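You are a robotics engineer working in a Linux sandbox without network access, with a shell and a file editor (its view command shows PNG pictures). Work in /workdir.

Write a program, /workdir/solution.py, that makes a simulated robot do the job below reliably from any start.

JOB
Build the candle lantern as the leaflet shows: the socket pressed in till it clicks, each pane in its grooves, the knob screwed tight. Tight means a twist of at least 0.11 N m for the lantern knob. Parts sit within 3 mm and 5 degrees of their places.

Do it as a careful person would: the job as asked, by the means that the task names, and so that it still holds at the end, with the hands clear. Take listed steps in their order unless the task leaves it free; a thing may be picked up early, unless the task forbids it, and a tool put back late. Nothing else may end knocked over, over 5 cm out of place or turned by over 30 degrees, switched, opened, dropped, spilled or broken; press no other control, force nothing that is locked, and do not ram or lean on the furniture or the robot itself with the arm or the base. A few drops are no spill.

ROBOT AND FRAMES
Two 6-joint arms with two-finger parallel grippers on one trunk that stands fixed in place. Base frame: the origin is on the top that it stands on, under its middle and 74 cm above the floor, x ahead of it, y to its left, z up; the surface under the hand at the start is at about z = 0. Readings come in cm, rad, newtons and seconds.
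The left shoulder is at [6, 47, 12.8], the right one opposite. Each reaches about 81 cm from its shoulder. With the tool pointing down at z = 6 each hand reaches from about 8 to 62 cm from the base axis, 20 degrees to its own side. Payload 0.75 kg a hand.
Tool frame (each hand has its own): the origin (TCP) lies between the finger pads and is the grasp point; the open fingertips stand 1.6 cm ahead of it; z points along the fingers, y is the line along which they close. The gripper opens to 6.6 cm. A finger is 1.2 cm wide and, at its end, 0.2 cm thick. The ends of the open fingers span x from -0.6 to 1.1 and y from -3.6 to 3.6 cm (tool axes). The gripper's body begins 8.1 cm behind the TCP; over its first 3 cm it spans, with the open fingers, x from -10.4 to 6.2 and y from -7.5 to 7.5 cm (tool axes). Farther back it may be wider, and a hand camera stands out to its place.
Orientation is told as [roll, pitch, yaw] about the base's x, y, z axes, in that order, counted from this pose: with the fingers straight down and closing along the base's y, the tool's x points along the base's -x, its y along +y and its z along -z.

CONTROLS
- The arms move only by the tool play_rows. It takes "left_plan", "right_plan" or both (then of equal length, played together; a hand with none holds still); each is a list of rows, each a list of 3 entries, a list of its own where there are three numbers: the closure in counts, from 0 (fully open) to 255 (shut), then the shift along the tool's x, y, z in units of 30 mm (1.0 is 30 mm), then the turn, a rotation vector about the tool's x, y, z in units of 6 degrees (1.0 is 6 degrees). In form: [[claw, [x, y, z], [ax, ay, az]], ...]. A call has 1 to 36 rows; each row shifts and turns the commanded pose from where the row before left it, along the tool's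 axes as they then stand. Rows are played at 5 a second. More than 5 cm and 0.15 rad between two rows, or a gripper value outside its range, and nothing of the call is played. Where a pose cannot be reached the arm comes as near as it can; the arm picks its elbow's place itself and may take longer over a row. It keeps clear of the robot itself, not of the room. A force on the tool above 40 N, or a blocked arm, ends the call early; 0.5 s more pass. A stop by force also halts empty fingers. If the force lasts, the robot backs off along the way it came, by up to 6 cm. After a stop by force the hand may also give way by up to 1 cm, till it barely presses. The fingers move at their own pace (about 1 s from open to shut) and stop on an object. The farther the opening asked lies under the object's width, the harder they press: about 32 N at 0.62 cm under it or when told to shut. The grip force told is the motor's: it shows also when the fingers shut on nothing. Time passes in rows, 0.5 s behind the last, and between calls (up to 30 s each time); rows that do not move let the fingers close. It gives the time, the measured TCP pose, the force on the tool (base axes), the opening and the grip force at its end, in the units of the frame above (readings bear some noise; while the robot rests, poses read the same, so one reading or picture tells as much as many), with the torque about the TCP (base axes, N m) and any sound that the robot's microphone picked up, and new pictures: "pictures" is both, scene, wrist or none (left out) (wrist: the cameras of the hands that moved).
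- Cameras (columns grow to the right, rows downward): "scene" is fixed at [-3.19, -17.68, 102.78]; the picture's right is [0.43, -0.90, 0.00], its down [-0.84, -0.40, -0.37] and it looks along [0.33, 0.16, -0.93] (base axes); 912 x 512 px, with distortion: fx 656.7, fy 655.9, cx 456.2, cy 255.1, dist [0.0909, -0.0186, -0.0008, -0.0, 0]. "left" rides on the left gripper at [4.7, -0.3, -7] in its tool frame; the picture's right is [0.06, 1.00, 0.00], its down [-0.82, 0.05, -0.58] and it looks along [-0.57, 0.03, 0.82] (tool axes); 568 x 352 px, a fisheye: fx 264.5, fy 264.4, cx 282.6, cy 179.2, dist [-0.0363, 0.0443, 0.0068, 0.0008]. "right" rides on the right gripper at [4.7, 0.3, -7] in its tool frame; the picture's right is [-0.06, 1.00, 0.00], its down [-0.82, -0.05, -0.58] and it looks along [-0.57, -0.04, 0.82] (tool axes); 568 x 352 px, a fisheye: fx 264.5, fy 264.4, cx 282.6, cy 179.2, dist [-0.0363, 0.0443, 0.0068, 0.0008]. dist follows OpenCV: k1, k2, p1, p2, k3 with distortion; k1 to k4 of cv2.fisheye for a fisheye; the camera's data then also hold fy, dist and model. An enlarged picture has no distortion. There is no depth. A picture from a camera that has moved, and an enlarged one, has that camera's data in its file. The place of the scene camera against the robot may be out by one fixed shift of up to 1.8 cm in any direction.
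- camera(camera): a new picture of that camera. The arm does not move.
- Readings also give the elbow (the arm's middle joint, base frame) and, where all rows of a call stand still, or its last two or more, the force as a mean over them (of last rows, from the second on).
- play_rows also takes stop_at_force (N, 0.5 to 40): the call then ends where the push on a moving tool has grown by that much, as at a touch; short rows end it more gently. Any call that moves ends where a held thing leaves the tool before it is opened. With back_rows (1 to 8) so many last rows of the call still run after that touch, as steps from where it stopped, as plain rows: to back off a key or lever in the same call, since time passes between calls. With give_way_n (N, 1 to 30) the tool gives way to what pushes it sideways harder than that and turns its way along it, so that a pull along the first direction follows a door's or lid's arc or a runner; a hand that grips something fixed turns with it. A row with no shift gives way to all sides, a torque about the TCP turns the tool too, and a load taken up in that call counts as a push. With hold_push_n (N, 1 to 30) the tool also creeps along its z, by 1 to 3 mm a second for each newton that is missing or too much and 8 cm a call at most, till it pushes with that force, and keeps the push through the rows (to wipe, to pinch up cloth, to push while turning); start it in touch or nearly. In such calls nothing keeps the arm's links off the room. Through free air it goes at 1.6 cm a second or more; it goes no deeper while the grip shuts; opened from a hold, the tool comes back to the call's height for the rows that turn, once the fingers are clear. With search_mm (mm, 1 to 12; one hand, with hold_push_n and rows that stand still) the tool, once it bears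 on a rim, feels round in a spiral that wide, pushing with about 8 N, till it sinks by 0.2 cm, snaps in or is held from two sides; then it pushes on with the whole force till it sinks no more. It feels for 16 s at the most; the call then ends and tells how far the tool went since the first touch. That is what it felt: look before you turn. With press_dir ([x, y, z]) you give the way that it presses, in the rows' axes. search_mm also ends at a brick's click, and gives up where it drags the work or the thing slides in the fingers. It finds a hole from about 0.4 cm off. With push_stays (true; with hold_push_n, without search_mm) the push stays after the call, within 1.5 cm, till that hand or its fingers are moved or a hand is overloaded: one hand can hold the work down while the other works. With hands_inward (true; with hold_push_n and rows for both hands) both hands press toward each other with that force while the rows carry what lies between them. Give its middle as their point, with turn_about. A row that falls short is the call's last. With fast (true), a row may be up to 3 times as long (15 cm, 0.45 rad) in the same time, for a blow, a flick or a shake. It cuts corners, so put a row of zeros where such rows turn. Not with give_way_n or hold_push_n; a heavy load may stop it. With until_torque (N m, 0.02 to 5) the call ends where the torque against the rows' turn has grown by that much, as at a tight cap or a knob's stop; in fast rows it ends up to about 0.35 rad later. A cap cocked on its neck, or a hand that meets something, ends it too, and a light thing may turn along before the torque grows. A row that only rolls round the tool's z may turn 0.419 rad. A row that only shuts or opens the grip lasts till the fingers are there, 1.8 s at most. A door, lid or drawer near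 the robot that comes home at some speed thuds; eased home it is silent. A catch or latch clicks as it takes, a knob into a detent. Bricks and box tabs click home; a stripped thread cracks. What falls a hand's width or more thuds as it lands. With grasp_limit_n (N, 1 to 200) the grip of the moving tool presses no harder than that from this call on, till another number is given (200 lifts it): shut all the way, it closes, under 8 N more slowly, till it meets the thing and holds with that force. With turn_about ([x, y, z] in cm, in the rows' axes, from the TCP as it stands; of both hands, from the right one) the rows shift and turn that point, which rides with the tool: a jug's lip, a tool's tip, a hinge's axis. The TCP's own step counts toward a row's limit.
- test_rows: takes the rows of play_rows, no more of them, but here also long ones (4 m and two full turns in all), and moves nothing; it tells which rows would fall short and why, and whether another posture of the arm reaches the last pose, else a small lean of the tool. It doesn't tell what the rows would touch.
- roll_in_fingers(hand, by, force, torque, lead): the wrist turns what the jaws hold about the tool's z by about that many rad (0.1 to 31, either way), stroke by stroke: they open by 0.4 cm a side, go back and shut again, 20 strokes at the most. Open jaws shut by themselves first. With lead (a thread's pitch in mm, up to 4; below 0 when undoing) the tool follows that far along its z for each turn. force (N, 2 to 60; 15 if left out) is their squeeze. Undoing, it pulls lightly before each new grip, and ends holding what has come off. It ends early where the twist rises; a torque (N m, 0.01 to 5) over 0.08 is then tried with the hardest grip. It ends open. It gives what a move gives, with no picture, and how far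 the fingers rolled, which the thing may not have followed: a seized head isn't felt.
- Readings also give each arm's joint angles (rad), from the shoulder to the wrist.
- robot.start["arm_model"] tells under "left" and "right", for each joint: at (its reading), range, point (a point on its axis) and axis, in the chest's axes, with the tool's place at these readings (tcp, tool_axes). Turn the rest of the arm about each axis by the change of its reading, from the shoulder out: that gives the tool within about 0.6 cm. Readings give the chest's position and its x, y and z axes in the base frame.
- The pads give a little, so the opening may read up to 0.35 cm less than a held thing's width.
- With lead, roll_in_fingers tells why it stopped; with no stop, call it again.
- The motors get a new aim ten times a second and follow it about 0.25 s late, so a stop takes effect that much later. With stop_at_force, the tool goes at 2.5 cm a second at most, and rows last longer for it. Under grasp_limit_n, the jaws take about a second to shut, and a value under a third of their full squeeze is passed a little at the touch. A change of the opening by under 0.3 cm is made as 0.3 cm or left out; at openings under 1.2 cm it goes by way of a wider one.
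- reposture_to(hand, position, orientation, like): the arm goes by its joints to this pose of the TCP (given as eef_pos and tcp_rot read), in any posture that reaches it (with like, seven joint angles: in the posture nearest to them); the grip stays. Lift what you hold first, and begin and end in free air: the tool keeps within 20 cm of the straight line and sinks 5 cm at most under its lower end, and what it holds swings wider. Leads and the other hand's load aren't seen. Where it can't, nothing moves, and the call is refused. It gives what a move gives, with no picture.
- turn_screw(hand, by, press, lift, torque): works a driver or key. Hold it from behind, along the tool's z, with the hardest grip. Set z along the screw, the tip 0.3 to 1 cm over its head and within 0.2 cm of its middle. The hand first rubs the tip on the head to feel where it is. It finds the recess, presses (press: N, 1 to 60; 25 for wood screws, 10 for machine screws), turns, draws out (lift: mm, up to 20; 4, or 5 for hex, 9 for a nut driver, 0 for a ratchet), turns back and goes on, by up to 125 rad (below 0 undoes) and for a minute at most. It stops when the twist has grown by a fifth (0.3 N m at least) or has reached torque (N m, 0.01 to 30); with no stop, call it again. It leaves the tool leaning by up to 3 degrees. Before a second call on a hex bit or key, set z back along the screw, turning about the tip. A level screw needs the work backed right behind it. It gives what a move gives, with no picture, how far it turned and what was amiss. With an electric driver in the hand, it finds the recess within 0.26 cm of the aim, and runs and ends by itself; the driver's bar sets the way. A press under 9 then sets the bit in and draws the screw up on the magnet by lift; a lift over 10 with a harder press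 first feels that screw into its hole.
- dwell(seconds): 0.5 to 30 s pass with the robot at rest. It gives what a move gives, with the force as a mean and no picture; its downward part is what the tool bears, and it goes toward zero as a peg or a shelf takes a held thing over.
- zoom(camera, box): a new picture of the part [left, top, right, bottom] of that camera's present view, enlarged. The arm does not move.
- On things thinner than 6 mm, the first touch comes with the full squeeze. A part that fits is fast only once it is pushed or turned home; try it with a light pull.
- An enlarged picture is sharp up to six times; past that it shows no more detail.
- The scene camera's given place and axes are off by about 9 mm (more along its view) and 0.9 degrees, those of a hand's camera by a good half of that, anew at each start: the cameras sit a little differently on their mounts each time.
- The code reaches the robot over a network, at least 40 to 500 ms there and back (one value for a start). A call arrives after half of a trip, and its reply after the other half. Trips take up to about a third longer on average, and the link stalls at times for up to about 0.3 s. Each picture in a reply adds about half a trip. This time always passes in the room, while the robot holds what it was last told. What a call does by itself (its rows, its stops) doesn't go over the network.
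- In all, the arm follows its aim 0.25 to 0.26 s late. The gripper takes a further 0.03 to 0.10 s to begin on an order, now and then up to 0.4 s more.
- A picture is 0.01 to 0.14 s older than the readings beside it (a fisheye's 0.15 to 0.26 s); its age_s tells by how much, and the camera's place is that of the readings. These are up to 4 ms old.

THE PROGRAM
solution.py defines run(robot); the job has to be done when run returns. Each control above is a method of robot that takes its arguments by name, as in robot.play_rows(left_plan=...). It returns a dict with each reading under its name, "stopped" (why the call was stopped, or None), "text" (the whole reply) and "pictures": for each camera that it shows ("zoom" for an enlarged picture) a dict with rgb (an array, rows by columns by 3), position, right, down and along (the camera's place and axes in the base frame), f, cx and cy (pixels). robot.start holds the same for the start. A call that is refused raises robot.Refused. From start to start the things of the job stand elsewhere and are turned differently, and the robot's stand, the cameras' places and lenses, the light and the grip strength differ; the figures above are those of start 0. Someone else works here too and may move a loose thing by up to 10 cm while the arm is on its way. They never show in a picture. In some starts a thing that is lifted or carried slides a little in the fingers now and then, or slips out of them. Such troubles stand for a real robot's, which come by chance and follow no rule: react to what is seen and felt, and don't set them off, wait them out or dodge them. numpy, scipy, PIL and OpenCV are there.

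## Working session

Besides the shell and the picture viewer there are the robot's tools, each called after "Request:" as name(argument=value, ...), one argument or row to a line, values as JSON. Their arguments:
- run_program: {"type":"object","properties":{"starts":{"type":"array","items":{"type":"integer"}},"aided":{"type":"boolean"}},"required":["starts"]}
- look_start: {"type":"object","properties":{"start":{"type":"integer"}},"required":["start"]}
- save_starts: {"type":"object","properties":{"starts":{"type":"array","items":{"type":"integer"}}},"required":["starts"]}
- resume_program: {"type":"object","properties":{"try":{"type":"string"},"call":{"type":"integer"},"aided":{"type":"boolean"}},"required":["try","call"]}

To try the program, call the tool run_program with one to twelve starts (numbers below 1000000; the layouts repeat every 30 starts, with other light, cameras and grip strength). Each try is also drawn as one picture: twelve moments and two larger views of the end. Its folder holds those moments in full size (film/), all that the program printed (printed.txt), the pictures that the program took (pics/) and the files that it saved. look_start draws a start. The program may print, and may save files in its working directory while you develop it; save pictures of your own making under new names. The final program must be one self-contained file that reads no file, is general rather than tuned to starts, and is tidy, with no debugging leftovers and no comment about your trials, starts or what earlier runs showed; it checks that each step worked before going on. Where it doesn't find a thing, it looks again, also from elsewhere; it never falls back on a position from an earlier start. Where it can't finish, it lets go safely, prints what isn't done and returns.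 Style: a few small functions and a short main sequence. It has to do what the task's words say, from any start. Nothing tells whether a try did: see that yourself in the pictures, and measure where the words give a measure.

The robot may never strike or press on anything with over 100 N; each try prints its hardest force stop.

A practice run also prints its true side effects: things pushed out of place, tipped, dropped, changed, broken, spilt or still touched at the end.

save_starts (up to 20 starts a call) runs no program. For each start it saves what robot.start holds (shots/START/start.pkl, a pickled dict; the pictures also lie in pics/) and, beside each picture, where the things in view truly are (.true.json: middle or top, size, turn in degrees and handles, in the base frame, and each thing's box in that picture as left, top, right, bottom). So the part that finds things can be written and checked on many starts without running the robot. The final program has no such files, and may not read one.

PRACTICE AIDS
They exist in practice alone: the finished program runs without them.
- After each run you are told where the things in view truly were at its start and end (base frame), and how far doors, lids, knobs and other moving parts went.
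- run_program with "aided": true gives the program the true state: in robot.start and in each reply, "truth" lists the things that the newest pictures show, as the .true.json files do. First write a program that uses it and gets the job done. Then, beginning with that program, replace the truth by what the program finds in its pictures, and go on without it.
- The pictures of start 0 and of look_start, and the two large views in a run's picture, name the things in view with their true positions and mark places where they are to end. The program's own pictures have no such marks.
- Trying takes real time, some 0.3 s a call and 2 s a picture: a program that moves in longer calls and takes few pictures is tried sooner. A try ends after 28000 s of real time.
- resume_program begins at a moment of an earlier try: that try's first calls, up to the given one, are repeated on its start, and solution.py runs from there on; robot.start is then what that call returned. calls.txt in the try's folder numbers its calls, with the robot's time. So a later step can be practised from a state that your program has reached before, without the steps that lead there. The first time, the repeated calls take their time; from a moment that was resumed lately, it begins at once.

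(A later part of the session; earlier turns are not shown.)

```bash
cd /workdir && sed -n 1,520p lantern.py
```

```text
"""Builds the candle lantern. Lengths are in cm; poses are 4x4 matrices in the base frame."""
from collections import namedtuple
from functools import cached_property

import cv2
import numpy as np
from scipy.spatial.transform import Rotation

QUARTER = np.pi / 2
DOWN = np.diag([-1.0, 1.0, -1.0])


class Trouble(Exception):
    """A step did not work out."""


# ---------------------------------------------------------------- geometry

def frame(p=(0, 0, 0), R=np.eye(3)):
    T = np.eye(4)
    T[:3, :3], T[:3, 3] = R, p
    return T


def rot(v):
    return cv2.Rodrigues(np.array(v, float))[0]


def rotvec(T):
    return Rotation.from_matrix(T[:3, :3]).as_rotvec()


def spin(yaw, p=(0, 0, 0)):
    return frame(p, rot([0, 0, yaw]))


def tool(p, yaw=0.0, lean=0.0):
    return frame(p, rot([0, 0, yaw]) @ rot([0, lean, 0]) @ DOWN)


def inv(T):
    return frame(-T[:3, :3].T @ T[:3, 3], T[:3, :3].T)


def apply(T, P):
    return np.asarray(P, float) @ T[:3, :3].T + T[:3, 3]


def place(T, pieces):
    return [apply(T, piece) for piece in pieces]


def raised(T, dz):
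    return frame((0, 0, dz)) @ T


def nudged(T, step):
    return frame(T[:3, 3] + step[:3], rot(step[3:]) @ T[:3, :3])


def offset(T, start):
    return np.r_[T[:3, 3] - start[:3, 3], rotvec(T @ inv(start))]


def heading(T):
    return np.arctan2(-T[0, 1], T[1, 1])


def upright(T):
    return spin(heading(T), T[:3, 3])


def norm(v):
    return np.linalg.norm(v, axis=-1)


def wrap(angle):
    return (angle + np.pi) % (2 * np.pi) - np.pi


# ---------------------------------------------------------------- the kit

def block(hx, hy, z0, z1, x=0.0, y=0.0):
    return np.array([[x + a * hx, y + b * hy, z] for a in (-1, 1) for b in (-1, 1) for z in (z0, z1)])


def turned(*profile):
    a = np.arange(48) * np.pi / 24
    return np.vstack([np.c_[r * np.cos(a), r * np.sin(a), np.full(48, z)] for r, z in profile])


def fingers(gap, up=0.0):
    """Both fingers in the tool frame, from that far above their tips."""
    one = np.array([[x, gap / 2 + y, 1.6 - s] for s in (up, 6.8)
                    for x in (-0.24 - 0.338 * s, 0.74 + 0.22 * s) for y in (0.089 * s, 0.22 + 0.393 * s)])
    return [one, one * [1, -1, 1]]


# A tone weighs log(red, green, blue) so that the part is brighter than what lies behind it.
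BLUE, BRASS, RED, PALE, DARK = (-1, 0, 1), (0, 1, -1), (2, -2, 0), (-1.5, 0, 1.5), (0, -1, 0)
# A colour is a range of log(red / green), log(blue / green) and log(green), less those of the table.
LIGHT_BLUE = (-0.6, 0.3, -0.9), (-0.27, 0.7, 0.9)
WOOD = (-0.09, -0.14, -0.9), (0.09, 0.14, 0.6)
HOLE = (-9, -9, -9), (9, 9, -0.85)
ROW = (np.arange(4) - 1.5) * 4.6

# pieces: convex hulls or four-cornered faces, from the middle of the foot; sides: turns that look alike; grasp: where the TCP goes
Part = namedtuple("Part", "pieces tone colour sides grasp width", defaults=(1, None, 0))
PARTS = {
    "base": Part([block(5.6, 5.6, 0, 2.2)], BLUE, LIGHT_BLUE, 4, (0.25, 3.83, 3.0), 3.55),
    "socket": Part([turned((2.1, 0), (2.1, 2.6))], BRASS, ((-0.1, -2, -2), (0.5, -0.42, 1)), 24, (0.25, 0, 3.05), 4.2),
    "candle": Part([turned((1.8, 0), (1.8, 5))], PALE, ((-0.27, 0.1, -0.2), (-0.07, 0.36, 1)), 24, (0.25, 0, 4.7), 3.6),
    "post": Part([block(0.8, 0.8, 0, 10)], BLUE, LIGHT_BLUE, 1, (0.25, 0, 9.7), 1.6),
    "pane": Part([block(3.55, 0.15, 0, 7.8), block(3.55, 0.15, 0, 7.8)[1::2]], RED, None, 2, (-0.25, 0, 7.6), 0.3),
    "crown": Part([block(5.6, 1.465, 0, 1.8, y=s) for s in (-4.135, 4.135)]
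                  + [block(1.465, 5.6, 0, 1.8, x=s) for s in (-4.135, 4.135)], BLUE, LIGHT_BLUE, 4, (0.25, 4.135, 2.0), 2.93),
    "roof": Part([np.vstack([block(5.2, 5.2, 0.6, 0.8), block(1.6, 1.6, 2.5, 2.6)]), turned((1.6, 2.6), (1.6, 4.45))],
                 DARK, ((-0.33, 0.15, -2), (-0.1, 0.45, -0.45)), 4, (0.25, 0, 4.6), 3.2),
    "cowl": Part([turned((2.5, 0), (2.5, 0.1), (0.8, 0.9)), turned((0.8, 0.9), (0.8, 1.6))],
                 RED, ((0.13, -0.6, -1.6), (0.6, 0.05, 0.8)), 24, (0.25, 0, 2.45), 1.6),
    "knob": Part([turned((0.8, 0), (0.8, 0.7)), turned((1.27, 0.7), (1.27, 1.8), (0.75, 2.3))],
                 BRASS, ((0, -1.3, -1), (0.24, -0.2, 1)), 24, (0, 0, 2.3), 2.6),
    "posts": Part([block(0.8, 0.8, 2, 10.5, y=y) for y in ROW], BLUE, LIGHT_BLUE),
    "panes": Part([block(3.55, 0.15, 2, 8.3, y=y) for y in ROW], RED, ((0.12, -1, -1), (0.6, -0.1, 0.4))),
}
PARTS.update({f"{kind} {k + 1}": PARTS[kind] for kind in ("post", "pane") for k in range(4)})
LOOSE = ("base", "socket", "candle", "crown", "roof", "cowl", "knob")
RACKS = {"posts": block(1.6, 9.2, 0, 2), "panes": block(4.8, 9.2, 0, 2)}

# The leaflet's steps: the part, its seat from the foot of the base, and how far above that it first meets the lantern.
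STEPS = ([("socket", frame((0, 0, 1.1)), 1.1), ("candle", frame((0, 0, 1.25)), 2.45)]
         + [(f"post {k + 1}", spin(k * QUARTER) @ frame((4, -4, 1.0)), 1.2) for k in range(4)]
         + [(f"pane {k + 1}", spin(k * QUARTER) @ frame((0, -4, 2.2)), 8.8) for k in range(4)]
         + [("crown", frame((0, 0, 10.2)), 0.8), ("roof", frame((0, 0, 11.35)), 0.6),
            ("cowl", frame((0, 0, 16.0)), 2.1), ("knob", frame((0, 0, 18.0)), 0.15)])


# ---------------------------------------------------------------- seeing

def sample(image, u, outside=0.0):
    grid = np.ascontiguousarray(u, np.float32).reshape(len(u), -1, 2)
    values = cv2.remap(image, grid, None, cv2.INTER_LINEAR, borderValue=[outside] * 4)
    return values.reshape(u.shape[:-1] + image.shape[2:])


def within(colours, colour):
    return np.all((colours > colour[0]) & (colours < colour[1]), axis=-1)


class View:
    """A picture, the pose of its camera and the pieces that hide a part of it."""

    def __init__(self, picture, camera, hidden=()):
        self.picture, self.camera, self.hidden = picture, camera, list(hidden)
        self.log = np.log(picture["rgb"].astype(np.float32) + 6)

    def pixels(self, P):
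        x, y, z = apply(inv(self.camera), P).T
        lens = self.picture
        if lens.get("model") == "fisheye":
            r = np.hypot(x, y) + 1e-9
            angle = np.minimum(np.arctan2(r, z), 1.5)
            scale = angle * np.polyval(np.r_[lens["dist"][::-1], 1], angle ** 2) / r
        else:
            scale = 1 / np.maximum(z, 0.5)
        return np.c_[lens["f"] * x * scale + lens["cx"], lens.get("fy", lens["f"]) * y * scale + lens["cy"]]

    def contour(self, piece):
        """Points along the silhouette of a convex piece, with their pixels and outward normals."""
        hull = cv2.convexHull(self.pixels(piece).astype(np.float32), returnPoints=False).ravel()
        ring = piece[np.r_[hull, hull[0]]]
        along = np.r_[0, np.cumsum(np.minimum(norm(np.diff(self.pixels(ring), axis=0)), 600))]
        s = np.linspace(0, along[-1], max(24, int(along[-1] / 4)), endpoint=False) + 0.5
        P, ahead = (np.column_stack([np.interp(s + d, along, c) for c in ring.T]) for d in (0, 0.01))
        u = self.pixels(P)
        tangent = self.pixels(ahead) - u
        return P, u, np.c_[tangent[:, 1], -tangent[:, 0]] / (norm(tangent)[:, None] + 1e-12)

    def mask(self, pieces, grow=0):
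        mask = np.zeros(self.log.shape[:2], np.uint8)
        for piece in pieces:
            cv2.fillPoly(mask, [np.round(self.contour(piece)[1] * 8).astype(np.int32)], 1, shift=3)
        return cv2.dilate(mask, np.ones((2 * grow + 1,) * 2, np.uint8))

    def outline(self, pieces, blocked):
        """The silhouette of several pieces together with the rims of their faces, and the share of it that is in sight."""
        contours = [self.contour(piece) for piece in pieces]
        P, u, n = (np.vstack(c) for c in zip(*contours))
        face = np.repeat([len(piece) == 4 for piece in pieces], [len(contour[0]) for contour in contours])
        outer = face | (sample(self.mask(pieces), u + 2.5 * n) == 0)
        keep = outer & (sample(blocked, u, 1) == 0)
        return P[keep], u[keep], n[keep], keep.sum() / max(outer.sum(), 1)

    @cached_property
    def chroma(self):
        return cv2.GaussianBlur(self.log @ np.float32([[1, 0, 0], [-1, -1, 1], [0, 1, 0]]), (0, 0), 0.7)

    @cached_property
    def wood(self):
        bare = within(self.chroma, ((0.2, -0.57, 3.8), (0.4, -0.31, 6)))
        return np.median(self.chroma[bare], axis=0) if bare.any() else np.float32([0.3, -0.44, 4.8])

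    def shows(self, colour):
        return within(self.chroma - self.wood, colour)

    def on_plane(self, image, grid):
        u = self.pixels(grid.reshape(-1, 3)).reshape(*grid.shape[:2], 2)
        return sample(np.uint8(image) & (1 - self.mask(self.hidden, 2)), u)


def search(view, shade, blocked, pieces, T, reach, turns):
    """The shift over the table and the turn at which an outline meets the most edges."""
    radius = reach * view.picture["f"] / norm(T[:3, 3] - view.camera[:3, 3])
    step = max(radius / 12, 1.0)
    slope = np.dstack(np.gradient(cv2.GaussianBlur(shade, (0, 0), step / 1.5))[::-1]) * (1 - blocked[..., None]) * (1 + step)
    shifts = np.mgrid[-radius:radius + 0.1:step, -radius:radius + 0.1:step].reshape(2, -1).T
    most, best = 0, T
    for G in (T @ spin(turn) for turn in turns):
        P, u, n, _ = view.outline(place(G, pieces), blocked * 0)
        if len(P) >= 10:
            few = slice(None, None, len(P) // 80 + 1)
            votes = np.clip(-(sample(slope, u[few, None] + shifts) * n[few, None]).sum(2), -0.1, 0.2).mean(0)
            J = (view.pixels(P.mean(0) + np.eye(3)[:2] * 0.1) - view.pixels(P.mean(0)[None])).T / 0.1
            if votes.max() > most:
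                most, best = votes.max(), frame(np.r_[np.linalg.solve(J, shifts[votes.argmax()]), 0]) @ G
    return best


def edges(shade, u, n, span):
    """The steepest fall of the shade along each normal, and whether it is a clear one."""
    s = np.arange(-span - 2, span + 3)
    profile = sample(shade, u[:, None] + s[:, None] * n[:, None])
    fall = (profile[:, :-2] - profile[:, 2:]) / 2
    i, k = (fall * np.exp(-(s[1:-1] / span) ** 2 / 2))[:, 1:-1].argmax(1) + 1, np.arange(len(u))
    a, b, c = fall[k, i - 1], fall[k, i], fall[k, i + 1]
    distance = s[i + 1] + np.clip((a - c) / np.minimum(a - 2 * b + c, -1e-6) / 2, -1, 1)
    return u + distance[:, None] * n, (b > 0.03) & (b >= a) & (b >= c)


def fit(view, pieces, tone, T, spread, reach=0, turns=(0,), hidden=()):
    """Lays the outline of a model on the picture. Gives its pose and the shares of it that match and are in sight."""
    shade = view.log @ np.float32(tone)
    if tone == BRASS:
        shade = np.minimum(shade, 0.45 - view.wood[1])
    shade = cv2.GaussianBlur(shade, (0, 0), 1.0)
    blocked = view.mask(view.hidden + list(hidden), 4)
    blocked[:3] = blocked[-3:] = blocked[:, :3] = blocked[:, -3:] = 1
    if reach:
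        T = search(view, shade, blocked, pieces, T, reach, turns)
    start, prior = T, 1 / np.array(spread) ** 2
    for span in (14, 8, 5, 3, 3):
        P, u, n, seen = view.outline(place(T, pieces), blocked)
        if len(P) < 10:
            return T, 0.0, 0.0
        edge, clear = edges(shade, u, n, span)
        P = apply(inv(T), P)

        def miss(T):
            return ((view.pixels(apply(T, P)) - edge) * n).sum(1)
        for _ in range(4):
            r = miss(T)
            J = np.array([(miss(nudged(T, e * 1e-4)) - r) / 1e-4 for e in np.eye(6)]).T
            w = clear / (1 + (4 * r / span) ** 2) / (span / 3) ** 2
            T = nudged(T, -np.linalg.solve(J.T @ (J * w[:, None]) + np.diag(prior), J.T @ (w * r) + prior * offset(T, start)))
    slack = max(1.2, 0.035 * view.picture["f"] / norm(apply(T, P.mean(0)) - view.camera[:3, 3]))
    alike = np.maximum((n @ n.T > 0.75).sum(1), 8)
    return T, np.average(clear & (abs(miss(T)) < slack), weights=1 / alike), seen


def best_fit(view, pieces, tone, guesses, spread, **options):
    """The fit that matches best, of those from several guesses. The first guess is favoured."""
    fits = [fit(view, pieces, tone, guesses[0], spread, **options)]
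    if fits[0][1] < 0.9:
        fits += [fit(view, pieces, tone, T, spread, **options) for T in guesses[1:]]
    return max(fits, key=lambda f: f[1] - min(norm(offset(f[0], guesses[0]) * [0.15, 0.15, 0.25, 1, 1, 1]), 0.15))


def likeness(view, name, T):
    """How well the colours inside, around and at the middle of an outline suit the part."""
    part, free = PARTS[name], view.mask(view.hidden, 3) == 0
    pieces, own, wood = place(T, part.pieces), view.shows(part.colour), view.shows(WOOD)

    def share(of, region):
        return of[region & free].mean() if (region & free).any() else 0.5
    score = share(own, view.mask(pieces) > 0) * share(wood, view.mask(pieces, 7) > view.mask(pieces, 3))
    if name in ("base", "crown"):
        score *= share(wood if name == "crown" else ~wood, view.mask(place(T, [block(1, 1, 1, 1.1)])) > 0)
    if name == "knob":
        score *= np.exp(-25 * share(view.shows(HOLE), view.mask(place(T, [turned((0.7, 1), (0.7, 2))])) > 0))
    return score


def sightings(view, name):
    """Scores and poses of the patches in a view that could be the part."""
    part, corners = PARTS[name], np.vstack(PARTS[name].pieces)
    grid = np.mgrid[-36:36:0.25, -36:36:0.25, 0:1][..., 0].transpose(1, 2, 0) + np.r_[view.camera[:2, 3], corners[:, 2].mean()]
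    shown, size = np.float32(view.on_plane(view.shows(part.colour), grid)), np.int32(4 * np.ptp(corners, axis=0)[1::-1])
    fill = cv2.GaussianBlur(3 * cv2.blur(shown, size) - 3 * cv2.blur(shown, size + 12), (0, 0), 1.5)
    peaks = (fill > 0.2) & (fill == cv2.dilate(fill, np.ones((13, 13))))
    found = []
    for middle in grid[peaks][np.argsort(-fill[peaks])[:5]]:
        T, match, seen = fit(view, part.pieces, part.tone, frame(middle * [1, 1, 0]),
                             [2, 2, 0.7, 0.04, 0.04, 0.1], 3, np.arange(12 if part.sides == 4 else 1) * QUARTER / 12)
        if seen > 0.5:
            found.append((match * seen ** 0.5 * likeness(view, name, T) * np.exp(-(T[2, 3] / 2.5) ** 2), T))
    return found


# ---------------------------------------------------------------- an arm

JOINTS = [0, 1, 3, 4, 5, 6]
WRIST = (0, 0, -20)
FRICTION = np.array([1.5, 12, 8, 3, 4, 3.5]) / 1000


class Arm:
    """Moves one arm along joint paths, making up for its friction and for the lean of its wrist."""

    def __init__(self, robot, name, obstacles):
        self.robot, self.name, self.side, self.obstacles = robot, name, 1 if name == "left" else -1, obstacles
        model, chest = robot.start["arm_model"][name], np.array(robot.start["chest position"])
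        self.axes = np.array(model["axis"])[JOINTS]
        self.axes /= norm(self.axes)[:, None]
        self.points = np.array(model["point"])[JOINTS] + chest
        self.q0, self.limits = np.array(model["at"])[JOINTS], np.array(model["range"])[JOINTS]
        self.T0 = frame(model["tcp"] + chest, Rotation.from_matrix(np.array(model["tool_axes"]).T).as_matrix())
        self.shoulder, self.lens = self.points[1], robot.start["pictures"][name]
        self.claw, self.way, self.load, self.heard = 0, np.zeros(6), [], ""
        self.lean, self.baseline, self.mark = np.zeros(3), 10.0, None
        self.read(robot.start)
        self.aim = self.q
        axes = Rotation.from_matrix(np.c_[self.lens["right"], self.lens["down"], self.lens["along"]]).as_matrix()
        self.eye = inv(self.T) @ frame(self.lens["position"], axes)

    def read(self, reply):
        self.reply, self.gap = reply, reply[self.name + "_finger_gap"]
        self.heard += str(reply.get("heard", ""))
        told = frame(reply[self.name + "_eef_pos"], Rotation.from_euler("xyz", reply[self.name + "_tcp_rot"]).as_matrix() @ DOWN)
        self.q = np.array(reply[self.name + "_joint angles"])[JOINTS]
        T, J = self.chain(self.q)
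        self.q = self.q + np.linalg.solve(J.T @ J + 1e-3 * np.eye(6), J.T @ offset(told, T))

    def chain(self, q):
        T, axes, points = np.eye(4), [], []
        for axis, point, angle in zip(self.axes, self.points, q - self.q0):
            axes.append(T[:3, :3] @ axis)
            points.append(apply(T, point))
            T = T @ frame(point - rot(axis * angle) @ point, rot(axis * angle))
        T = T @ self.T0
        return T, np.c_[np.cross(axes, T[:3, 3] - np.array(points)), axes].T

    def pose(self, q):
        T, J = self.chain(q)
        return nudged(T, np.r_[0, 0, 0, J[3:, 3:] @ self.lean])

    @property
    def T(self):
        return self.pose(self.q)

    def ik(self, goal, q):
        for _ in range(25):
            T, J = self.chain(q)
            error = offset(goal, nudged(T, np.r_[0, 0, 0, J[3:, 3:] @ self.lean]))
            if norm(error[:3]) < 0.003 and norm(error[3:]) < 1e-4:
                return q if np.all((q > self.limits[:, 0] + 0.05) & (q < self.limits[:, 1] - 0.05)) else None
            step = np.linalg.lstsq(J, error, rcond=None)[0]
            q = q + step / max(1, abs(step).max() / 0.4)
        return None

    def bearing(self, T):
        return np.arctan2(*(T[:2, 3] - self.shoulder[:2])[::-1])

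    def level(self, T, again=False):
        """Learns the lean of the wrist from the seen pose of a level thing, and gives that pose anew.
        If the thing is seen again, the shift that it seems to have made tells the twist of the wrist."""
        seen, axes = inv(self.T) @ T, self.chain(self.q)[1][3:, 3:]
        for _ in range(3):
            error, tilts = np.cross((self.T @ seen)[:3, 2], [0, 0, 1])[:2], axes[:2, :2]
            self.lean[:2] += np.linalg.solve(tilts.T @ tilts + 0.01 * np.eye(2), tilts.T @ error)
        if again:
            way, shift = np.array([self.T, self.T @ seen])[:, :2, 3] - self.mark
            self.baseline = 0.8 * self.baseline + way @ way
            if norm(shift) < 0.15 * norm(way):
                self.lean[2] += (way[0] * shift[1] - way[1] * shift[0]) / self.baseline * axes[2, 2]
        self.mark = np.array([self.T, self.T @ seen])[:, :2, 3]
        return upright(self.T @ seen)

    def play(self, commands, **options):
        rows = []
        for a, b in zip([self.aim] + commands, commands):
            step = offset(self.chain(b)[0], self.chain(a)[0])
            poses = [self.chain(q)[0] for q in np.linspace(a, b, 2 + int(max(norm(step[:3]) / 4.5, norm(step[3:]) / 0.14)))]
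            steps = [inv(before) @ after for before, after in zip(poses, poses[1:])]
            rows += [[self.claw, list(s[:3, 3] / 3), list(rotvec(s) / np.radians(6))] for s in steps]
        self.aim = commands[-1]
        for i in range(0, len(rows), 36):
            self.read(self.robot.play_rows(**{self.name + "_plan": rows[i:i + 36]}, **options))
            if self.reply["stopped"]:
                self.aim = self.q
                if "left the tool" in self.reply["stopped"]:
                    self.load = []
                    raise Trouble("a part slipped from the fingers")
                break

    def follow(self, path, trust=1.0, **options):
        """Leads each joint by its friction; that share of the miss that is trusted is made up for from now on."""
        commands = []
        for a, b in zip([self.q] + path, path):
            self.way = np.where(abs(b - a) > 1e-4, np.sign(b - a), self.way)
            commands.append(b + self.way * FRICTION)
        self.play(commands + commands[-1:], **options)
        if not self.reply["stopped"]:
            self.aim = self.aim + trust * (self.q - path[-1])
        elif trust:
            raise Trouble("the arm met something")

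    def joints(self, poses):
        path = [self.q]
        for T in poses:
            path.append(self.ik(T, path[-1]))
            if path[-1] is None:
                raise Trouble("a pose is out of reach")
        return path[1:]

    def move(self, goal, pace=2.5, **options):
        step = offset(goal, self.T)
        self.follow(self.joints(nudged(self.T, s * step) for s in eased(max(norm(step[:3]) / pace, norm(step[3:]) / 0.1))), **options)

    def roll(self, T):
        return wrap(heading(T) - self.bearing(T))

    def stretch(self, T):
        return norm(apply(T, WRIST) - self.shoulder)

    def drawn_in(self, T, limit=58.0):
        """The pose, shifted along the arm as far as it takes to reach it."""
        *out, up = apply(T, WRIST) - self.shoulder
        reach = np.clip(norm(out), 19, np.sqrt(limit ** 2 - up ** 2))
        return frame(np.r_[np.multiply(out, reach / norm(out) - 1), 0]) @ T

    def route(self, goal, height):
        """Poses that lead up, across and round the mast, and down to the goal."""
        limit = max(58, self.stretch(self.T), self.stretch(goal))
        up, down = ([T] + [self.drawn_in(raised(T, s * rise), limit) for s in eased(abs(rise) / 2.5) if rise > 0]
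                    for T in (self.T, goal) for rise in [height - T[2, 3]])
        a, b = (np.r_[T[:3, 3], self.roll(T), rotvec(spin(-heading(T)) @ T @ frame(R=DOWN))] for T in (up[-1], down[-1]))
        across = []
        for s in eased(max(norm(b[:3] - a[:3]) / 3, norm(b[3:] - a[3:]) / 0.1)):
            p, turn = (a + s * (b - a))[:3], (a + np.clip(1.4 * s - 0.2, 0, 1) * (b - a))[3:]
            p[:2] *= 1 + max(18 / norm(p[:2]) - 1, 0) * min(1, 5 * s, 5 * (1 - s))
            across.append(self.drawn_in(spin(self.bearing(frame(p)) + turn[0], p) @ frame(R=rot(turn[1:]) @ DOWN), limit))
        return up[1:], across[:-1], down[::-1]

    def travel(self, goal):
        """Goes by the lowest route that keeps clear of all things, also of one that has been moved unseen."""
        tops, lowest = self.obstacles(), 9.5 + max([1.6] + [piece[:, 2].max() for piece in self.load])
        options = []
        for height in np.arange(lowest, 33, 2.5):
            up, across, down = self.route(goal, height)
            options.append((sum(max(2.5 - self.clearance(tops, T), 0) ** 2 for T in across) + height / 50, up + across + down))
            if options[-1][0] < 1:
                break
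        self.follow(self.joints(min(options, key=lambda option: option[0])[1]))

    def clearance(self, tops, G, gap=None):
        """The distance from the hand and its load, coming down to the pose G, to the nearest of these points."""
        half = (self.gap if gap is None else gap) / 2
        P = apply(inv(G), tops[norm(tops[:, :2] - G[:2, 3]) < 16])
        boxes = [block(1.1, half + 1, 0, 1.6, 0.2), block(2.3, half + 2.6, -2, -1.2), block(2, 3, -6, -5.8, 5),
                 block(3, 7.8, -8, -7.8), block(5.3, 4, -9, -8.1, -5.3)] + self.load
        return min(norm(np.maximum(np.maximum(box.min(0) - (0, 0, 99) - P, P - box.max(0)), 0)).min(initial=9) for box in boxes)

    def strain(self, G, tops, gap=None):
        """What speaks against working at the pose G: a stretched arm, a wound-up wrist, things in the way."""
        stretch, roll = self.stretch(raised(G, 4)), abs(self.roll(G))
        if stretch > 59.6 or roll > 2.8:
            return 1000 + stretch
        return max(stretch - 55, 0) ** 2 / 2 + stretch / 50 + roll ** 2 / 4 + 8 * max(2 - self.clearance(tops, G, gap), 0) ** 2

    def land(self, goal, tolerance=0.05):
        """Comes down on the goal from the same side each time, until it is met."""
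        for attempt in range(10):
            start, end = self.joints([raised(goal, 1.2), goal]) + np.array([[0.008, 0, 0, 0.015, 0, 0.015], [0] * 6])
            self.follow([(self.q + start) / 2, start, start] + list(np.linspace(start, end, 4)[1:]), max(1 / (1 + attempt), 0.3))
            if self.misplaced(goal) < tolerance + attempt * 0.006:
                break

    def sink(self, z):
        """Goes on straight down from a landing, to that height."""
        step = self.joints([raised(self.T, z - self.T[2, 3])])[0] - self.q
        self.play(list(self.aim + np.outer([0.25, 0.5, 0.75, 1, 1], step)))

    def misplaced(self, goal):
        """How far to the side the low points of the load, or the TCP, are from where they would be at the goal."""
        P = np.vstack(self.load + [np.zeros((0 if self.load else 1, 3))])
        P = P[P[:, 2] > P[:, 2].max() - 0.7]
        return norm((apply(self.T, P) - apply(goal, P))[:, :2]).max()

    def grip(self, gap):
        self.claw = float(np.clip(255 * (1 - gap / 6.6), 0, 255))
        self.play([self.aim])

    def view(self, picture, q=None):
        T = self.pose(self.q if q is None else q)
        return View(picture, T @ self.eye, place(T, fingers(self.gap)))

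    def look(self, pieces=None):
        """The whole picture, or an enlarged one of these pieces."""
        if pieces is None:
            return self.view(self.robot.camera(camera=self.name)["pictures"][self.name])
        u, size = self.view(self.lens).pixels(np.vstack(pieces)), self.lens["rgb"].shape[1::-1]
        middle, half = (u.min(0) + u.max(0)) / 2, np.maximum(np.ptp(u, axis=0) / 2 + 25, 70)
        corner = np.clip(middle - half, 0, np.subtract(size, 140))
        box = np.r_[corner, np.clip(middle + half, corner + 140, size)].astype(int).tolist()
        return self.view(self.robot.zoom(camera=self.name, box=box)["pictures"]["zoom"])

    def calibrate(self):
        """Finds where the camera truly sits from the outline of the fingers."""
        self.grip(3.3)
        for x, y in ((26, 25), (20, 18), (32, 30), (18, 28)):
```

```bash
cd /workdir && sed -n 520,1000p lantern.py
```

```text
        for x, y in ((26, 25), (20, 18), (32, 30), (18, 28)):
            self.travel(tool((x, y * self.side, 26), -self.side * QUARTER / 2))
            view = self.look(place(self.T, [block(2, 4, 1, 2)]))
            for reach in (1.8, 0, 0):
                view.hidden = place(self.T, fingers(self.gap, 4.5))
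                T, match, _ = fit(view, fingers(self.gap), DARK, self.T, [0.5, 0.5, 0.5, 0.002, 0.002, 0.003], reach)
                view.camera = self.T @ inv(T) @ view.camera
            if match > 0.85:
                self.eye = inv(self.T) @ view.camera
                return self.grip(6.6)
        raise Trouble("the fingers are not seen")

    def park(self):
        self.travel(tool((26, 55 * self.side, 30), -self.side * QUARTER / 2))


def eased(length):
    s = np.linspace(0, 1, int(length) + 3)[1:]
    return s / 2 + (1 - np.cos(np.pi * s)) / 4


# ---------------------------------------------------------------- the table

CELL = 0.5
GRID = np.mgrid[-15:75:CELL, -80:60:CELL, 0:1][..., 0].transpose(1, 2, 0)
MAST = turned((2.8, 0), (2.8, 80))
SURVEY = {"left": (38, 28, 18, 8), "right": (-9, -20, -31, -42, -53, -64)}
# How a part may have slid or swung in the fingers.
SLIDES = ([frame((x, 0, z)) for x in (0, -0.3, 0.3, -0.6, 0.6) for z in (0, -0.35, 0.35)]
          + [frame((0, 0, 1), rot([0, a, 0])) @ frame((0, 0, -1)) for a in np.arange(-6, 7) * 0.045 if a])


def stamp(heights, pieces, grow=0):
    """Enters the tops of these pieces in a height map."""
    for piece in pieces:
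        cells = np.zeros(heights.shape, np.uint8)
        cv2.fillConvexPoly(cells, cv2.convexHull(np.int32(np.round((piece - GRID[0, 0])[:, 1::-1] / CELL))), 1)
        heights = np.maximum(heights, cv2.dilate(cells, np.ones((2 * int(grow / CELL) + 1,) * 2)) * piece[:, 2].max())
    return heights


def room(taken):
    return cv2.distanceTransform(np.uint8(~taken), cv2.DIST_L2, 5) * CELL


def turns_of(name):
    return [spin(2 * np.pi * k / PARTS[name].sides) for k in range(PARTS[name].sides)]


class Table:
    """What is known of the things on the table, and the hands that fetch them."""

    def __init__(self, robot):
        self.arms = self.left, self.right = Arm(robot, "left", self.tops), Arm(robot, "right", self.tops)
        self.where, self.built, self.busy, self.site, self.source = {}, {}, None, None, None
        self.fixed = stamp(np.full(GRID.shape[:2], 0.0), [MAST])

    def use(self, arm):
        if self.busy not in (None, arm):
            self.busy.park()
        self.busy = arm
        return arm

    def sweep(self):
        shots = []
        for arm in self.arms:
            self.use(arm).grip(6.6)
            for y in SURVEY[arm.name]:
                arm.travel(tool((25, y, 32), -arm.side * QUARTER))
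                shots.append((arm, arm.look().picture, arm.q))
        return shots

    def spotted(self, views, name):
        """Notes the best sighting of a part, if there is one. One on top of another thing counts for less."""
        others = self.tops([name])[:, :2]
        found = [(score * (1 if name in RACKS or norm(others - T[:2, 3]).min() > 0.6 else 0.6), T)
                 for view in views for score, T in sightings(view, name)]
        score, T = max(found, key=lambda f: f[0], default=(0, None))
        if score > 0.3:
            self.where[name] = on_table(T)
        return score > 0.3

    def recognise(self, shots, names):
        views = [arm.view(picture, q) for arm, picture, q in shots]
        for name in names:
            if not self.spotted(views, name):
                raise Trouble(f"the {name} is not seen")
        return views

    def chart(self, shots):
        """Notes all parts. Whatever else is not bare table is taken to rise steeply from its rim."""
        bare = np.zeros(GRID.shape[:2], bool)
        for view in self.recognise(shots, tuple(RACKS) + LOOSE):
            wood = cv2.erode(np.uint8(view.shows(WOOD)), np.ones((3, 3)))
            bare |= (view.on_plane(wood, GRID) > 0) & (norm(GRID[..., :2] - view.camera[:2, 3]) < 48)
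        bare |= stamp(self.fixed * 0, self.pieces(self.where), 3) > 0
        heights = np.minimum(3 * room(bare), 27) * cv2.morphologyEx(np.uint8(~bare), cv2.MORPH_OPEN, np.ones((5, 5)))
        self.fixed = stamp(heights, [MAST] + [apply(self.where[rack], RACKS[rack]) for rack in RACKS])

    def true_up(self, arm, name):
        """Looks at a flat thing from two sides, to learn the lean and the twist of the wrist."""
        for tries_left in (2, 1, 0):
            try:
                for side in (4, -4):
                    T = self.where[name]
                    above = tool(T[:3, 3] + (0, 0, 21), 0 if name in RACKS else arm.bearing(T))
                    self.use(arm).travel(arm.drawn_in(above @ frame((0, side, 0))))
                    self.spotted([arm.look()], name)
                    self.measure(arm, name, again=side < 0)
                return
            except Trouble:
                if not tries_left:
                    raise
                self.find_again(arm, name)

    def explore(self):
        self.right.park()
        for arm in self.arms:
            self.use(arm).calibrate()
        shots = self.sweep()
        self.chart(shots)
        self.true_up(self.right, "roof")
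        self.true_up(self.left, "posts")
        self.chart(shots)
        for rack in RACKS:
            T = self.where.pop(rack)
            self.where.update({f"{rack[:-1]} {4 - k}": T @ frame((0, y, 0.5)) for k, y in enumerate(ROW)})

    def pieces(self, names):
        return [piece for name in names for piece in place(self.where[name], PARTS[name].pieces)]

    def lantern(self, names=None):
        """The pieces of the parts built so far, from the foot of the base."""
        return [piece for name in (self.built if names is None else names) for piece in place(self.built[name], PARTS[name].pieces)]

    def heights(self, without=()):
        pieces = self.pieces(set(self.where) - set(without))
        return stamp(self.fixed, pieces + (place(self.where["base"], self.lantern()) if self.built and "base" not in without else []))

    def tops(self, without=()):
        heights = self.heights(without)
        return np.c_[GRID[heights > 0][:, :2], heights[heights > 0]]

    def measure(self, arm, name, reach=2.5, again=False):
        """Looks closely at a part where it is thought to be. With no reach, it has been measured just before."""
        part, was = PARTS[name], self.where[name]
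        racked = name not in LOOSE and name not in RACKS
        pieces = [np.maximum(piece, (-9, -9, 1.5)) for piece in part.pieces] if racked else part.pieces
        view = arm.look(place(was, pieces))
        flat = reach and (part.sides == 4 or name == "posts")
        spread = [1, 1, 1, 0.05, 0.05, 0.1] if flat else [1, 1, 0.3, 0.01, 0.01, 0.05] if racked else [1, 1, 0.2, 0.003, 0.003, 0.003]
        T, match, seen = fit(view, pieces, part.tone, was, spread, reach, np.arange(-2, 3) * 0.06 if flat else (0,))
        if racked:
            guesses = [frame(np.r_[T[:2, 3], was[2, 3]], was[:3, :3]) @ frame((x, 0, 0)) for x in (0, -0.5, 0.5, -1, 1, -1.5, 1.5)]
            T, match, seen = best_fit(view, pieces, part.tone, guesses, spread, reach=0.5)
        if match < 0.4 or seen < 0.3 or abs(T[2, 3] - was[2, 3]) > 1.5 or (reach and not racked and likeness(view, name, T) < 0.3):
            raise Trouble(f"the {name} is not where it was")
        self.where[name] = arm.level(T, again) if flat else upright(T)

    def find_again(self, arm, name):
        """Looks for a part around where it was, then all over the table."""
        arm.grip(6.6)
        was = self.where[name]
        for turn in (0, 1.2, -1.2):
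            arm.travel(arm.drawn_in(tool(was[:3, 3] + (0, 0, 27), arm.bearing(was) + turn)))
            if self.spotted([arm.look()], name):
                return
        self.recognise(self.sweep(), [name])

    def best_grasp(self, name, arms, detour=0):
        """The arm and the pose of its hand on the part that suit best. All but an upright left hand cost the detour."""
        (x, y, z), tops = PARTS[name].grasp, self.tops([name])
        holds = [turn @ tool((0, y, z), yaw, lean) @ frame((-x, 0, 0)) for turn in turns_of(name)
                 for yaw in ((0, np.pi) if y else (QUARTER / 2,) if name == "roof" else (0,))
                 for lean in (0, -0.15, -0.3, -0.45, 0.15, 0.3)]

        def cost(arm, hold):
            return (arm.strain(self.where[name] @ hold, tops, opening(name)) + 12 * norm(hold[:2, 2])
                    + 0.5 * (arm is not self.busy) + detour * (arm is not self.left or hold[2, 2] > -0.999))
        return min(((arm, hold) for arm in arms for hold in holds), key=lambda choice: cost(*choice))

    def pick(self, name, arm, hold):
        """Looks at a part from above and again from close by, closes the hand on it and lifts it."""
        part = PARTS[name]
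        over = np.vstack(part.pieces)[:, 2].max() + 2 - part.grasp[2]
        self.use(arm).grip(6.6)
        side, height = (4.6, 10) if name.startswith("pane") else (0, 11 if part.sides == 4 else 6)
        arm.travel(arm.drawn_in(raised(self.where[name] @ hold @ frame((0, side, 0)), height), 59))
        self.measure(arm, name)
        arm.grip(opening(name))
        arm.land(raised(self.where[name] @ hold, over), 0.1)
        if name in LOOSE:
            self.measure(arm, name, 0)
        take(arm, name, self.where[name], hold)
        self.source = name, self.where.pop(name)
        arm.move(raised(arm.T, 2.2), 1)

    def carry(self, name, choose, deliver):
        """Picks a part up and delivers it, trying again after each mishap."""
        for tries_left in range(9, -1, -1):
            grasp = None if self.busy.load else choose()
            try:
                if grasp:
                    self.pick(name, *grasp)
                return deliver(self.busy)
            except Trouble as trouble:
                print(f"{name}: {trouble}")
                if not tries_left:
                    raise
                self.recover(self.busy, name)

    def recover(self, arm, name):
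        """Rises clear; a part that is not in the hand is looked for."""
        if not holds(arm, name):
            let_go(arm, name)
        arm.move(arm.drawn_in(raised(arm.T, 3), 59.5), trust=0)
        if not arm.load and name in LOOSE:
            self.where.setdefault(name, on_table(arm.T))
            self.find_again(arm, name)
        elif not arm.load and name not in self.where:
            self.where[name] = self.source[1]

    def spot(self, name, arms, need, reserved=(), loose=0.5, steady=0.0):
        """The place that these arms reach best with that much room around it; loose parts count by the weight given."""
        cost = norm(GRID - self.where.get(name, arms[0].T)[:3, 3]) / 200 + np.maximum(need + 10 - norm(GRID), 0) / 2
        for arm in arms:
            reach = norm(GRID[..., :2] - arm.shoulder[:2])
            cost = cost + np.maximum(abs(reach - 36) - 7, 0) ** 2 / 60 + 5 * np.maximum(reach - 54, 0)
            cost = cost + steady * np.maximum(abs(reach - 29) - 3, 0)
        for weight, without in ((4, LOOSE), (loose, [name])):
            taken = self.heights(without) > 0
            for other in list(reserved) + [self.site] * (self.site is not None):
                taken |= norm(GRID - other[:3, 3]) < 8
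            cost = cost + weight * np.maximum(need - room(taken), 0)
        cost = cost + 2 * np.maximum(10.5 - room(self.heights(LOOSE[1:]) > 7.5), 0)
        return frame(GRID[np.unravel_index(cost.argmin(), cost.shape)])

    def vacate(self, spot, need, keep):
        for name in LOOSE:
            if name != keep and name not in self.built and name in self.where and norm(self.where[name][:2, 3] - spot[:2, 3]) < need + radius(name) - 1.5:
                self.shift(name, self.arms, lambda arm: self.spot(name, [arm], radius(name) + 3.5, [spot], 4))

    def shift(self, name, arms, target, turns=None):
        """Carries a part to another place on the table."""
        self.carry(name, lambda: self.best_grasp(name, arms), lambda arm: self.set_down(arm, name, target(arm), turns))

    def set_down(self, arm, name, spot, turns=None):
        tops = self.tops()
        goal = min((spot @ turn @ inv(arm.held) for turn in turns or turns_of("socket")),
                   key=lambda G: arm.strain(G, tops, opening(name)))
        arm.travel(raised(goal, 2.5))
        arm.move(raised(goal, -0.3), 1, trust=0)
        if not holds(arm, name):
            raise Trouble("the hand is empty")
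        self.where[name] = on_table(arm.T @ arm.held)
        let_go(arm, name)
        arm.move(raised(arm.T, 4))

    def bring(self, name):
        """Gets a part to where the left hand can take it straight from above, and gives that grasp."""
        if name not in LOOSE:
            return self.best_grasp(name, [self.left])
        for detour in (8, 30, 100):
            arm, hold = self.best_grasp(name, self.arms, detour)
            if arm is self.left and hold[2, 2] < -0.999:
                return arm, hold
            dock = self.spot(name, [self.left] + [arm] * (arm is self.right), radius(name) + 3)
            self.vacate(dock, radius(name) + 3, name)
            self.shift(name, [arm], lambda arm: dock)
        raise Trouble(f"the {name} could not be brought over")

    def set_base(self):
        site = self.spot("base", [self.left], 11.5, [self.spot("crown", self.arms, 11, loose=0)], steady=0.5)
        self.site = site @ spin(self.left.bearing(site) + QUARTER / 2)
        self.vacate(self.site, 12, "base")
        self.carry("base", lambda: self.bring("base"), lambda arm: self.set_down(arm, "base", self.site, turns_of("base")))
        self.built["base"] = np.eye(4)

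    def landmarks(self):
        """The pieces by which the lantern is told, and their tone."""
        names = ["roof"] if "roof" in self.built else [name for name in self.built if PARTS[name].tone == BLUE]
        return self.lantern(names), PARTS[names[0]].tone

    def sight(self, arm, reach=0.0):
        """Notes the pose of the lantern as the hand's camera sees it. With no reach, it has been seen just before."""
        was, (pieces, tone) = self.where["base"], self.landmarks()
        view = arm.look(place(was, pieces[-4:] if "crown" in self.built else pieces[:1] if len(self.built) < 7 else pieces))
        spread = [0.5, 0.5, 0.3, 0.02, 0.02, 0.05] if reach else [0.3, 0.3, 0.05, 0.002, 0.002, 0.004]
        T, match, seen = fit(view, pieces, tone, was, spread, reach, hidden=place(arm.T, arm.load))
        if match < 0.5 or abs(T[2, 3] - was[2, 3]) > 1:
            self.find_lantern(arm)
            raise Trouble("the lantern is not where it was")
        self.where["base"] = arm.level(T, again=not reach)

    def find_lantern(self, arm):
        """Looks for the lantern from higher up, from both sides."""
        was, found = self.where["base"], []
        guesses = [was] + [frame((x, y, 0)) @ was for x in range(-9, 10, 3) for y in range(-9, 10, 3)]
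        for side in (-7, 7):
            arm.travel(arm.drawn_in(tool(was[:3, 3] + (0, 0, 31), heading(arm.T)) @ frame((0, side, 0))))
            found.append(best_fit(arm.look(), *self.landmarks(), guesses, [1, 1, 0.3, 0.01, 0.01, 0.1], reach=2,
                                  turns=np.arange(-5, 6) * 0.12, hidden=place(arm.T, arm.load)))
        T, match, seen = max(found, key=lambda f: f[1] * f[2])
        if match > 0.5:
            self.where["base"] = on_table(T)

    def inspect(self, arm, name):
        """Finds how the part truly sits in the hand."""
        view = View(arm.look(place(arm.T, arm.load)).picture, arm.eye, fingers(arm.gap))
        behind = place(inv(arm.T) @ self.where["base"], self.lantern()) if PARTS[name].tone in (BLUE, PALE) else ()
        T, match, seen = best_fit(view, arm.load, PARTS[name].tone, SLIDES, [0.3, 0.04, 0.3, 0.01, 0.02, 0.01], hidden=behind)
        return T if match > 0.4 else np.eye(4)

    def line_up(self, arm, name, seat, entry):
        """Brings the held part to just over its seat. Gives the seat, turned as it suits the hand."""
        part = PARTS[name]
        if part.sides == 24:
            hold_as(arm, name, arm.held @ spin(QUARTER / 2 - heading(frame(R=DOWN) @ arm.held)))
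        tops, aside = self.tops(["base"]), 9 if name in ("candle", "crown", "roof") else -4

        def goal(height, aside=0.0, turn=np.eye(4)):
            G = raised(self.where["base"] @ seat @ turn @ inv(arm.held), height)
            return G @ frame((0, aside if (inv(G) @ self.where["base"])[1, 3] > -1 else -aside, 0))
        seat = seat @ min(turns_of("base" if part.sides == 24 else name),
                          key=lambda turn: arm.strain(goal(0, 0, turn), tops) + arm.strain(goal(entry + 2, aside, turn), tops))
        arm.travel(goal(entry + 2, aside))
        hold_as(arm, name, self.inspect(arm, name) @ arm.held)
        self.sight(arm, 1.5)
        if part.sides == 4:
            arm.move(goal(entry + 1, 3.5))
        else:
            arm.land(goal(entry + 0.4), 0.4)
        self.sight(arm)
        arm.land(goal(entry + 0.4))
        return seat

    def insert(self, arm, name, home, entry):
        """Goes down to the pose home in stages, as long as nothing is in the way. Tells whether it got there."""
        def above():
            return arm.T[2, 3] - home[2, 3]
        arm.sink(home[2, 3] + entry - 0.7)
        if above() > max(entry - 0.36, 0.45):
            return False
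        if name.startswith("pane") and abs(rotvec(self.inspect(arm, name))[1]) > 0.05:
            return False
        for height in np.arange(entry - 2.2, 0.4, -2):
            arm.move(raised(home, height), 0.6, trust=0)
            if above() > height + 0.36:
                return False
        arm.move(raised(home, -0.5), 0.6, trust=0)
        return above() < (0.45 if name == "socket" else 0.25) and holds(arm, name)

    def lies_flat(self, arm, name, seat):
        """Tells whether no corner of a part stands proud of its seat."""
        part, home = PARTS[name], self.where["base"] @ seat
        T, match, seen = fit(arm.look(place(home, part.pieces)), part.pieces, part.tone, home, [0.5, 0.5, 0.5, 0.05, 0.05, 0.05], 1)
        corners = np.vstack(part.pieces)
        return match > 0.4 and (apply(T, corners) - apply(home, corners))[:, 2].max() < 0.4

    def put(self, arm, name, seat, entry):
        """Sets the held part into the lantern and lets go. If it does not sit, it is lifted out again."""
        seat = self.line_up(arm, name, seat, entry)
        home = self.where["base"] @ seat @ inv(arm.held)
        sits = self.insert(arm, name, home, entry)
        if sits:
            if name == "knob":
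                screw(arm)
            let_go(arm, name)
            left = arm.T
            arm.move(arm.drawn_in(raised(left, 8 if PARTS[name].sides == 4 else 4), 59.5))
            if PARTS[name].sides == 4 and not self.lies_flat(arm, name, seat):
                arm.land(raised(left, 2), 0.1)
                take(arm, name, left @ arm.held, inv(arm.held))
                sits = False
        if not sits:
            arm.move(raised(home, entry + 1), 1, trust=0)
            raise Trouble(f"the {name} does not go in")
        return seat

    def install(self, name, seat, entry):
        seat = self.carry(name, lambda: self.bring(name), lambda arm: self.put(arm, name, seat, entry))
        if name == "socket":
            self.press_socket()
        self.built[name] = seat

    def withdraw(self):
        """Puts back what is still held and takes the hand away."""
        try:
            if self.busy.load:
                self.set_down(self.busy, *self.source, [np.eye(4)])
            self.busy.park()
        except Trouble as trouble:
            print(f"The hand is not parked: {trouble}.")

    def press_socket(self):
        """Presses on the socket's floor with the shut fingers, harder each time, till it clicks."""
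        arm = self.left
        self.sight(arm)
        floor = tool(self.where["base"][:3, 3] + (0, 0, 3), heading(arm.T)) @ frame((-0.25, 0, 0))
        arm.grip(0)
        arm.land(raised(floor, 2.8), 0.1)
        for depth in (0.6, 1.1, 1.6, 2.1):
            if "snap" not in arm.heard:
                arm.move(raised(floor, -depth), 0.6, trust=0)
        arm.move(raised(floor, 5))
        if "snap" not in arm.heard:
            raise Trouble("the socket did not click")


def on_table(T):
    return spin(heading(T), T[:3, 3] * [1, 1, 0])


def radius(name):
    return norm(np.vstack(PARTS[name].pieces)[:, :2]).max()


def opening(name):
    return min(PARTS[name].width + (1.3 if PARTS[name].tone == BLUE else 2), 6.6)


def hold_as(arm, name, held):
    arm.held, arm.load = held, place(held, PARTS[name].pieces)


def take(arm, name, T, hold):
    """Comes down round a part at T and closes the hand on it."""
    goal = T @ hold
    arm.move(goal, 1, trust=0)
    if abs(arm.T[2, 3] - goal[2, 3]) > 0.1:
        arm.move(raised(goal, np.clip(goal[2, 3] - arm.T[2, 3], -0.3, 0.3)), trust=0)
    if arm.T[2, 3] > goal[2, 3] + 0.5:
        raise Trouble("the fingers landed on something")
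    arm.grip(0)
    if not holds(arm, name):
        raise Trouble("the hand is empty")
    seen = inv(arm.T) @ T
    hold_as(arm, name, frame((seen[0, 3], inv(hold)[1, 3], seen[2, 3]), inv(hold)[:3, :3]))


def screw(arm):
    """Runs the held knob down its stud, and tightens it till the twist is met twice over."""
    arm.load, rolled, tight = [], 0, 0
    for _ in range(12):
        arm.read(arm.robot.roll_in_fingers(hand=arm.name, by=31, force=15, torque=0.16, lead=1))
        arm.aim, rolled, stopped = arm.q, rolled + arm.reply["fingers rolled"], str(arm.reply["stopped"])
        tight = tight + 1 if "torque asked for" in stopped else 0
        if tight == 2 and rolled > 25:
            return
        if tight == 2 or rolled > 70 or "nothing" in stopped:
            break
    raise Trouble("the knob did not come tight")


def holds(arm, name):
    return arm.claw == 255 and -0.45 < arm.gap - PARTS[name].width < 0.25 and arm.gap > 0.08


def let_go(arm, name):
    arm.grip(opening(name))
    arm.load = []


def run(robot):
    table = Table(robot)
    try:
        table.explore()
        table.set_base()
        for step in STEPS:
            table.install(*step)
        print("The lantern is built.")
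    except (Trouble, robot.Refused) as trouble:
        print(f"Stopped: {trouble}. Not done:", ", ".join(name for name, *_ in STEPS if name not in table.built))
    table.withdraw()
```

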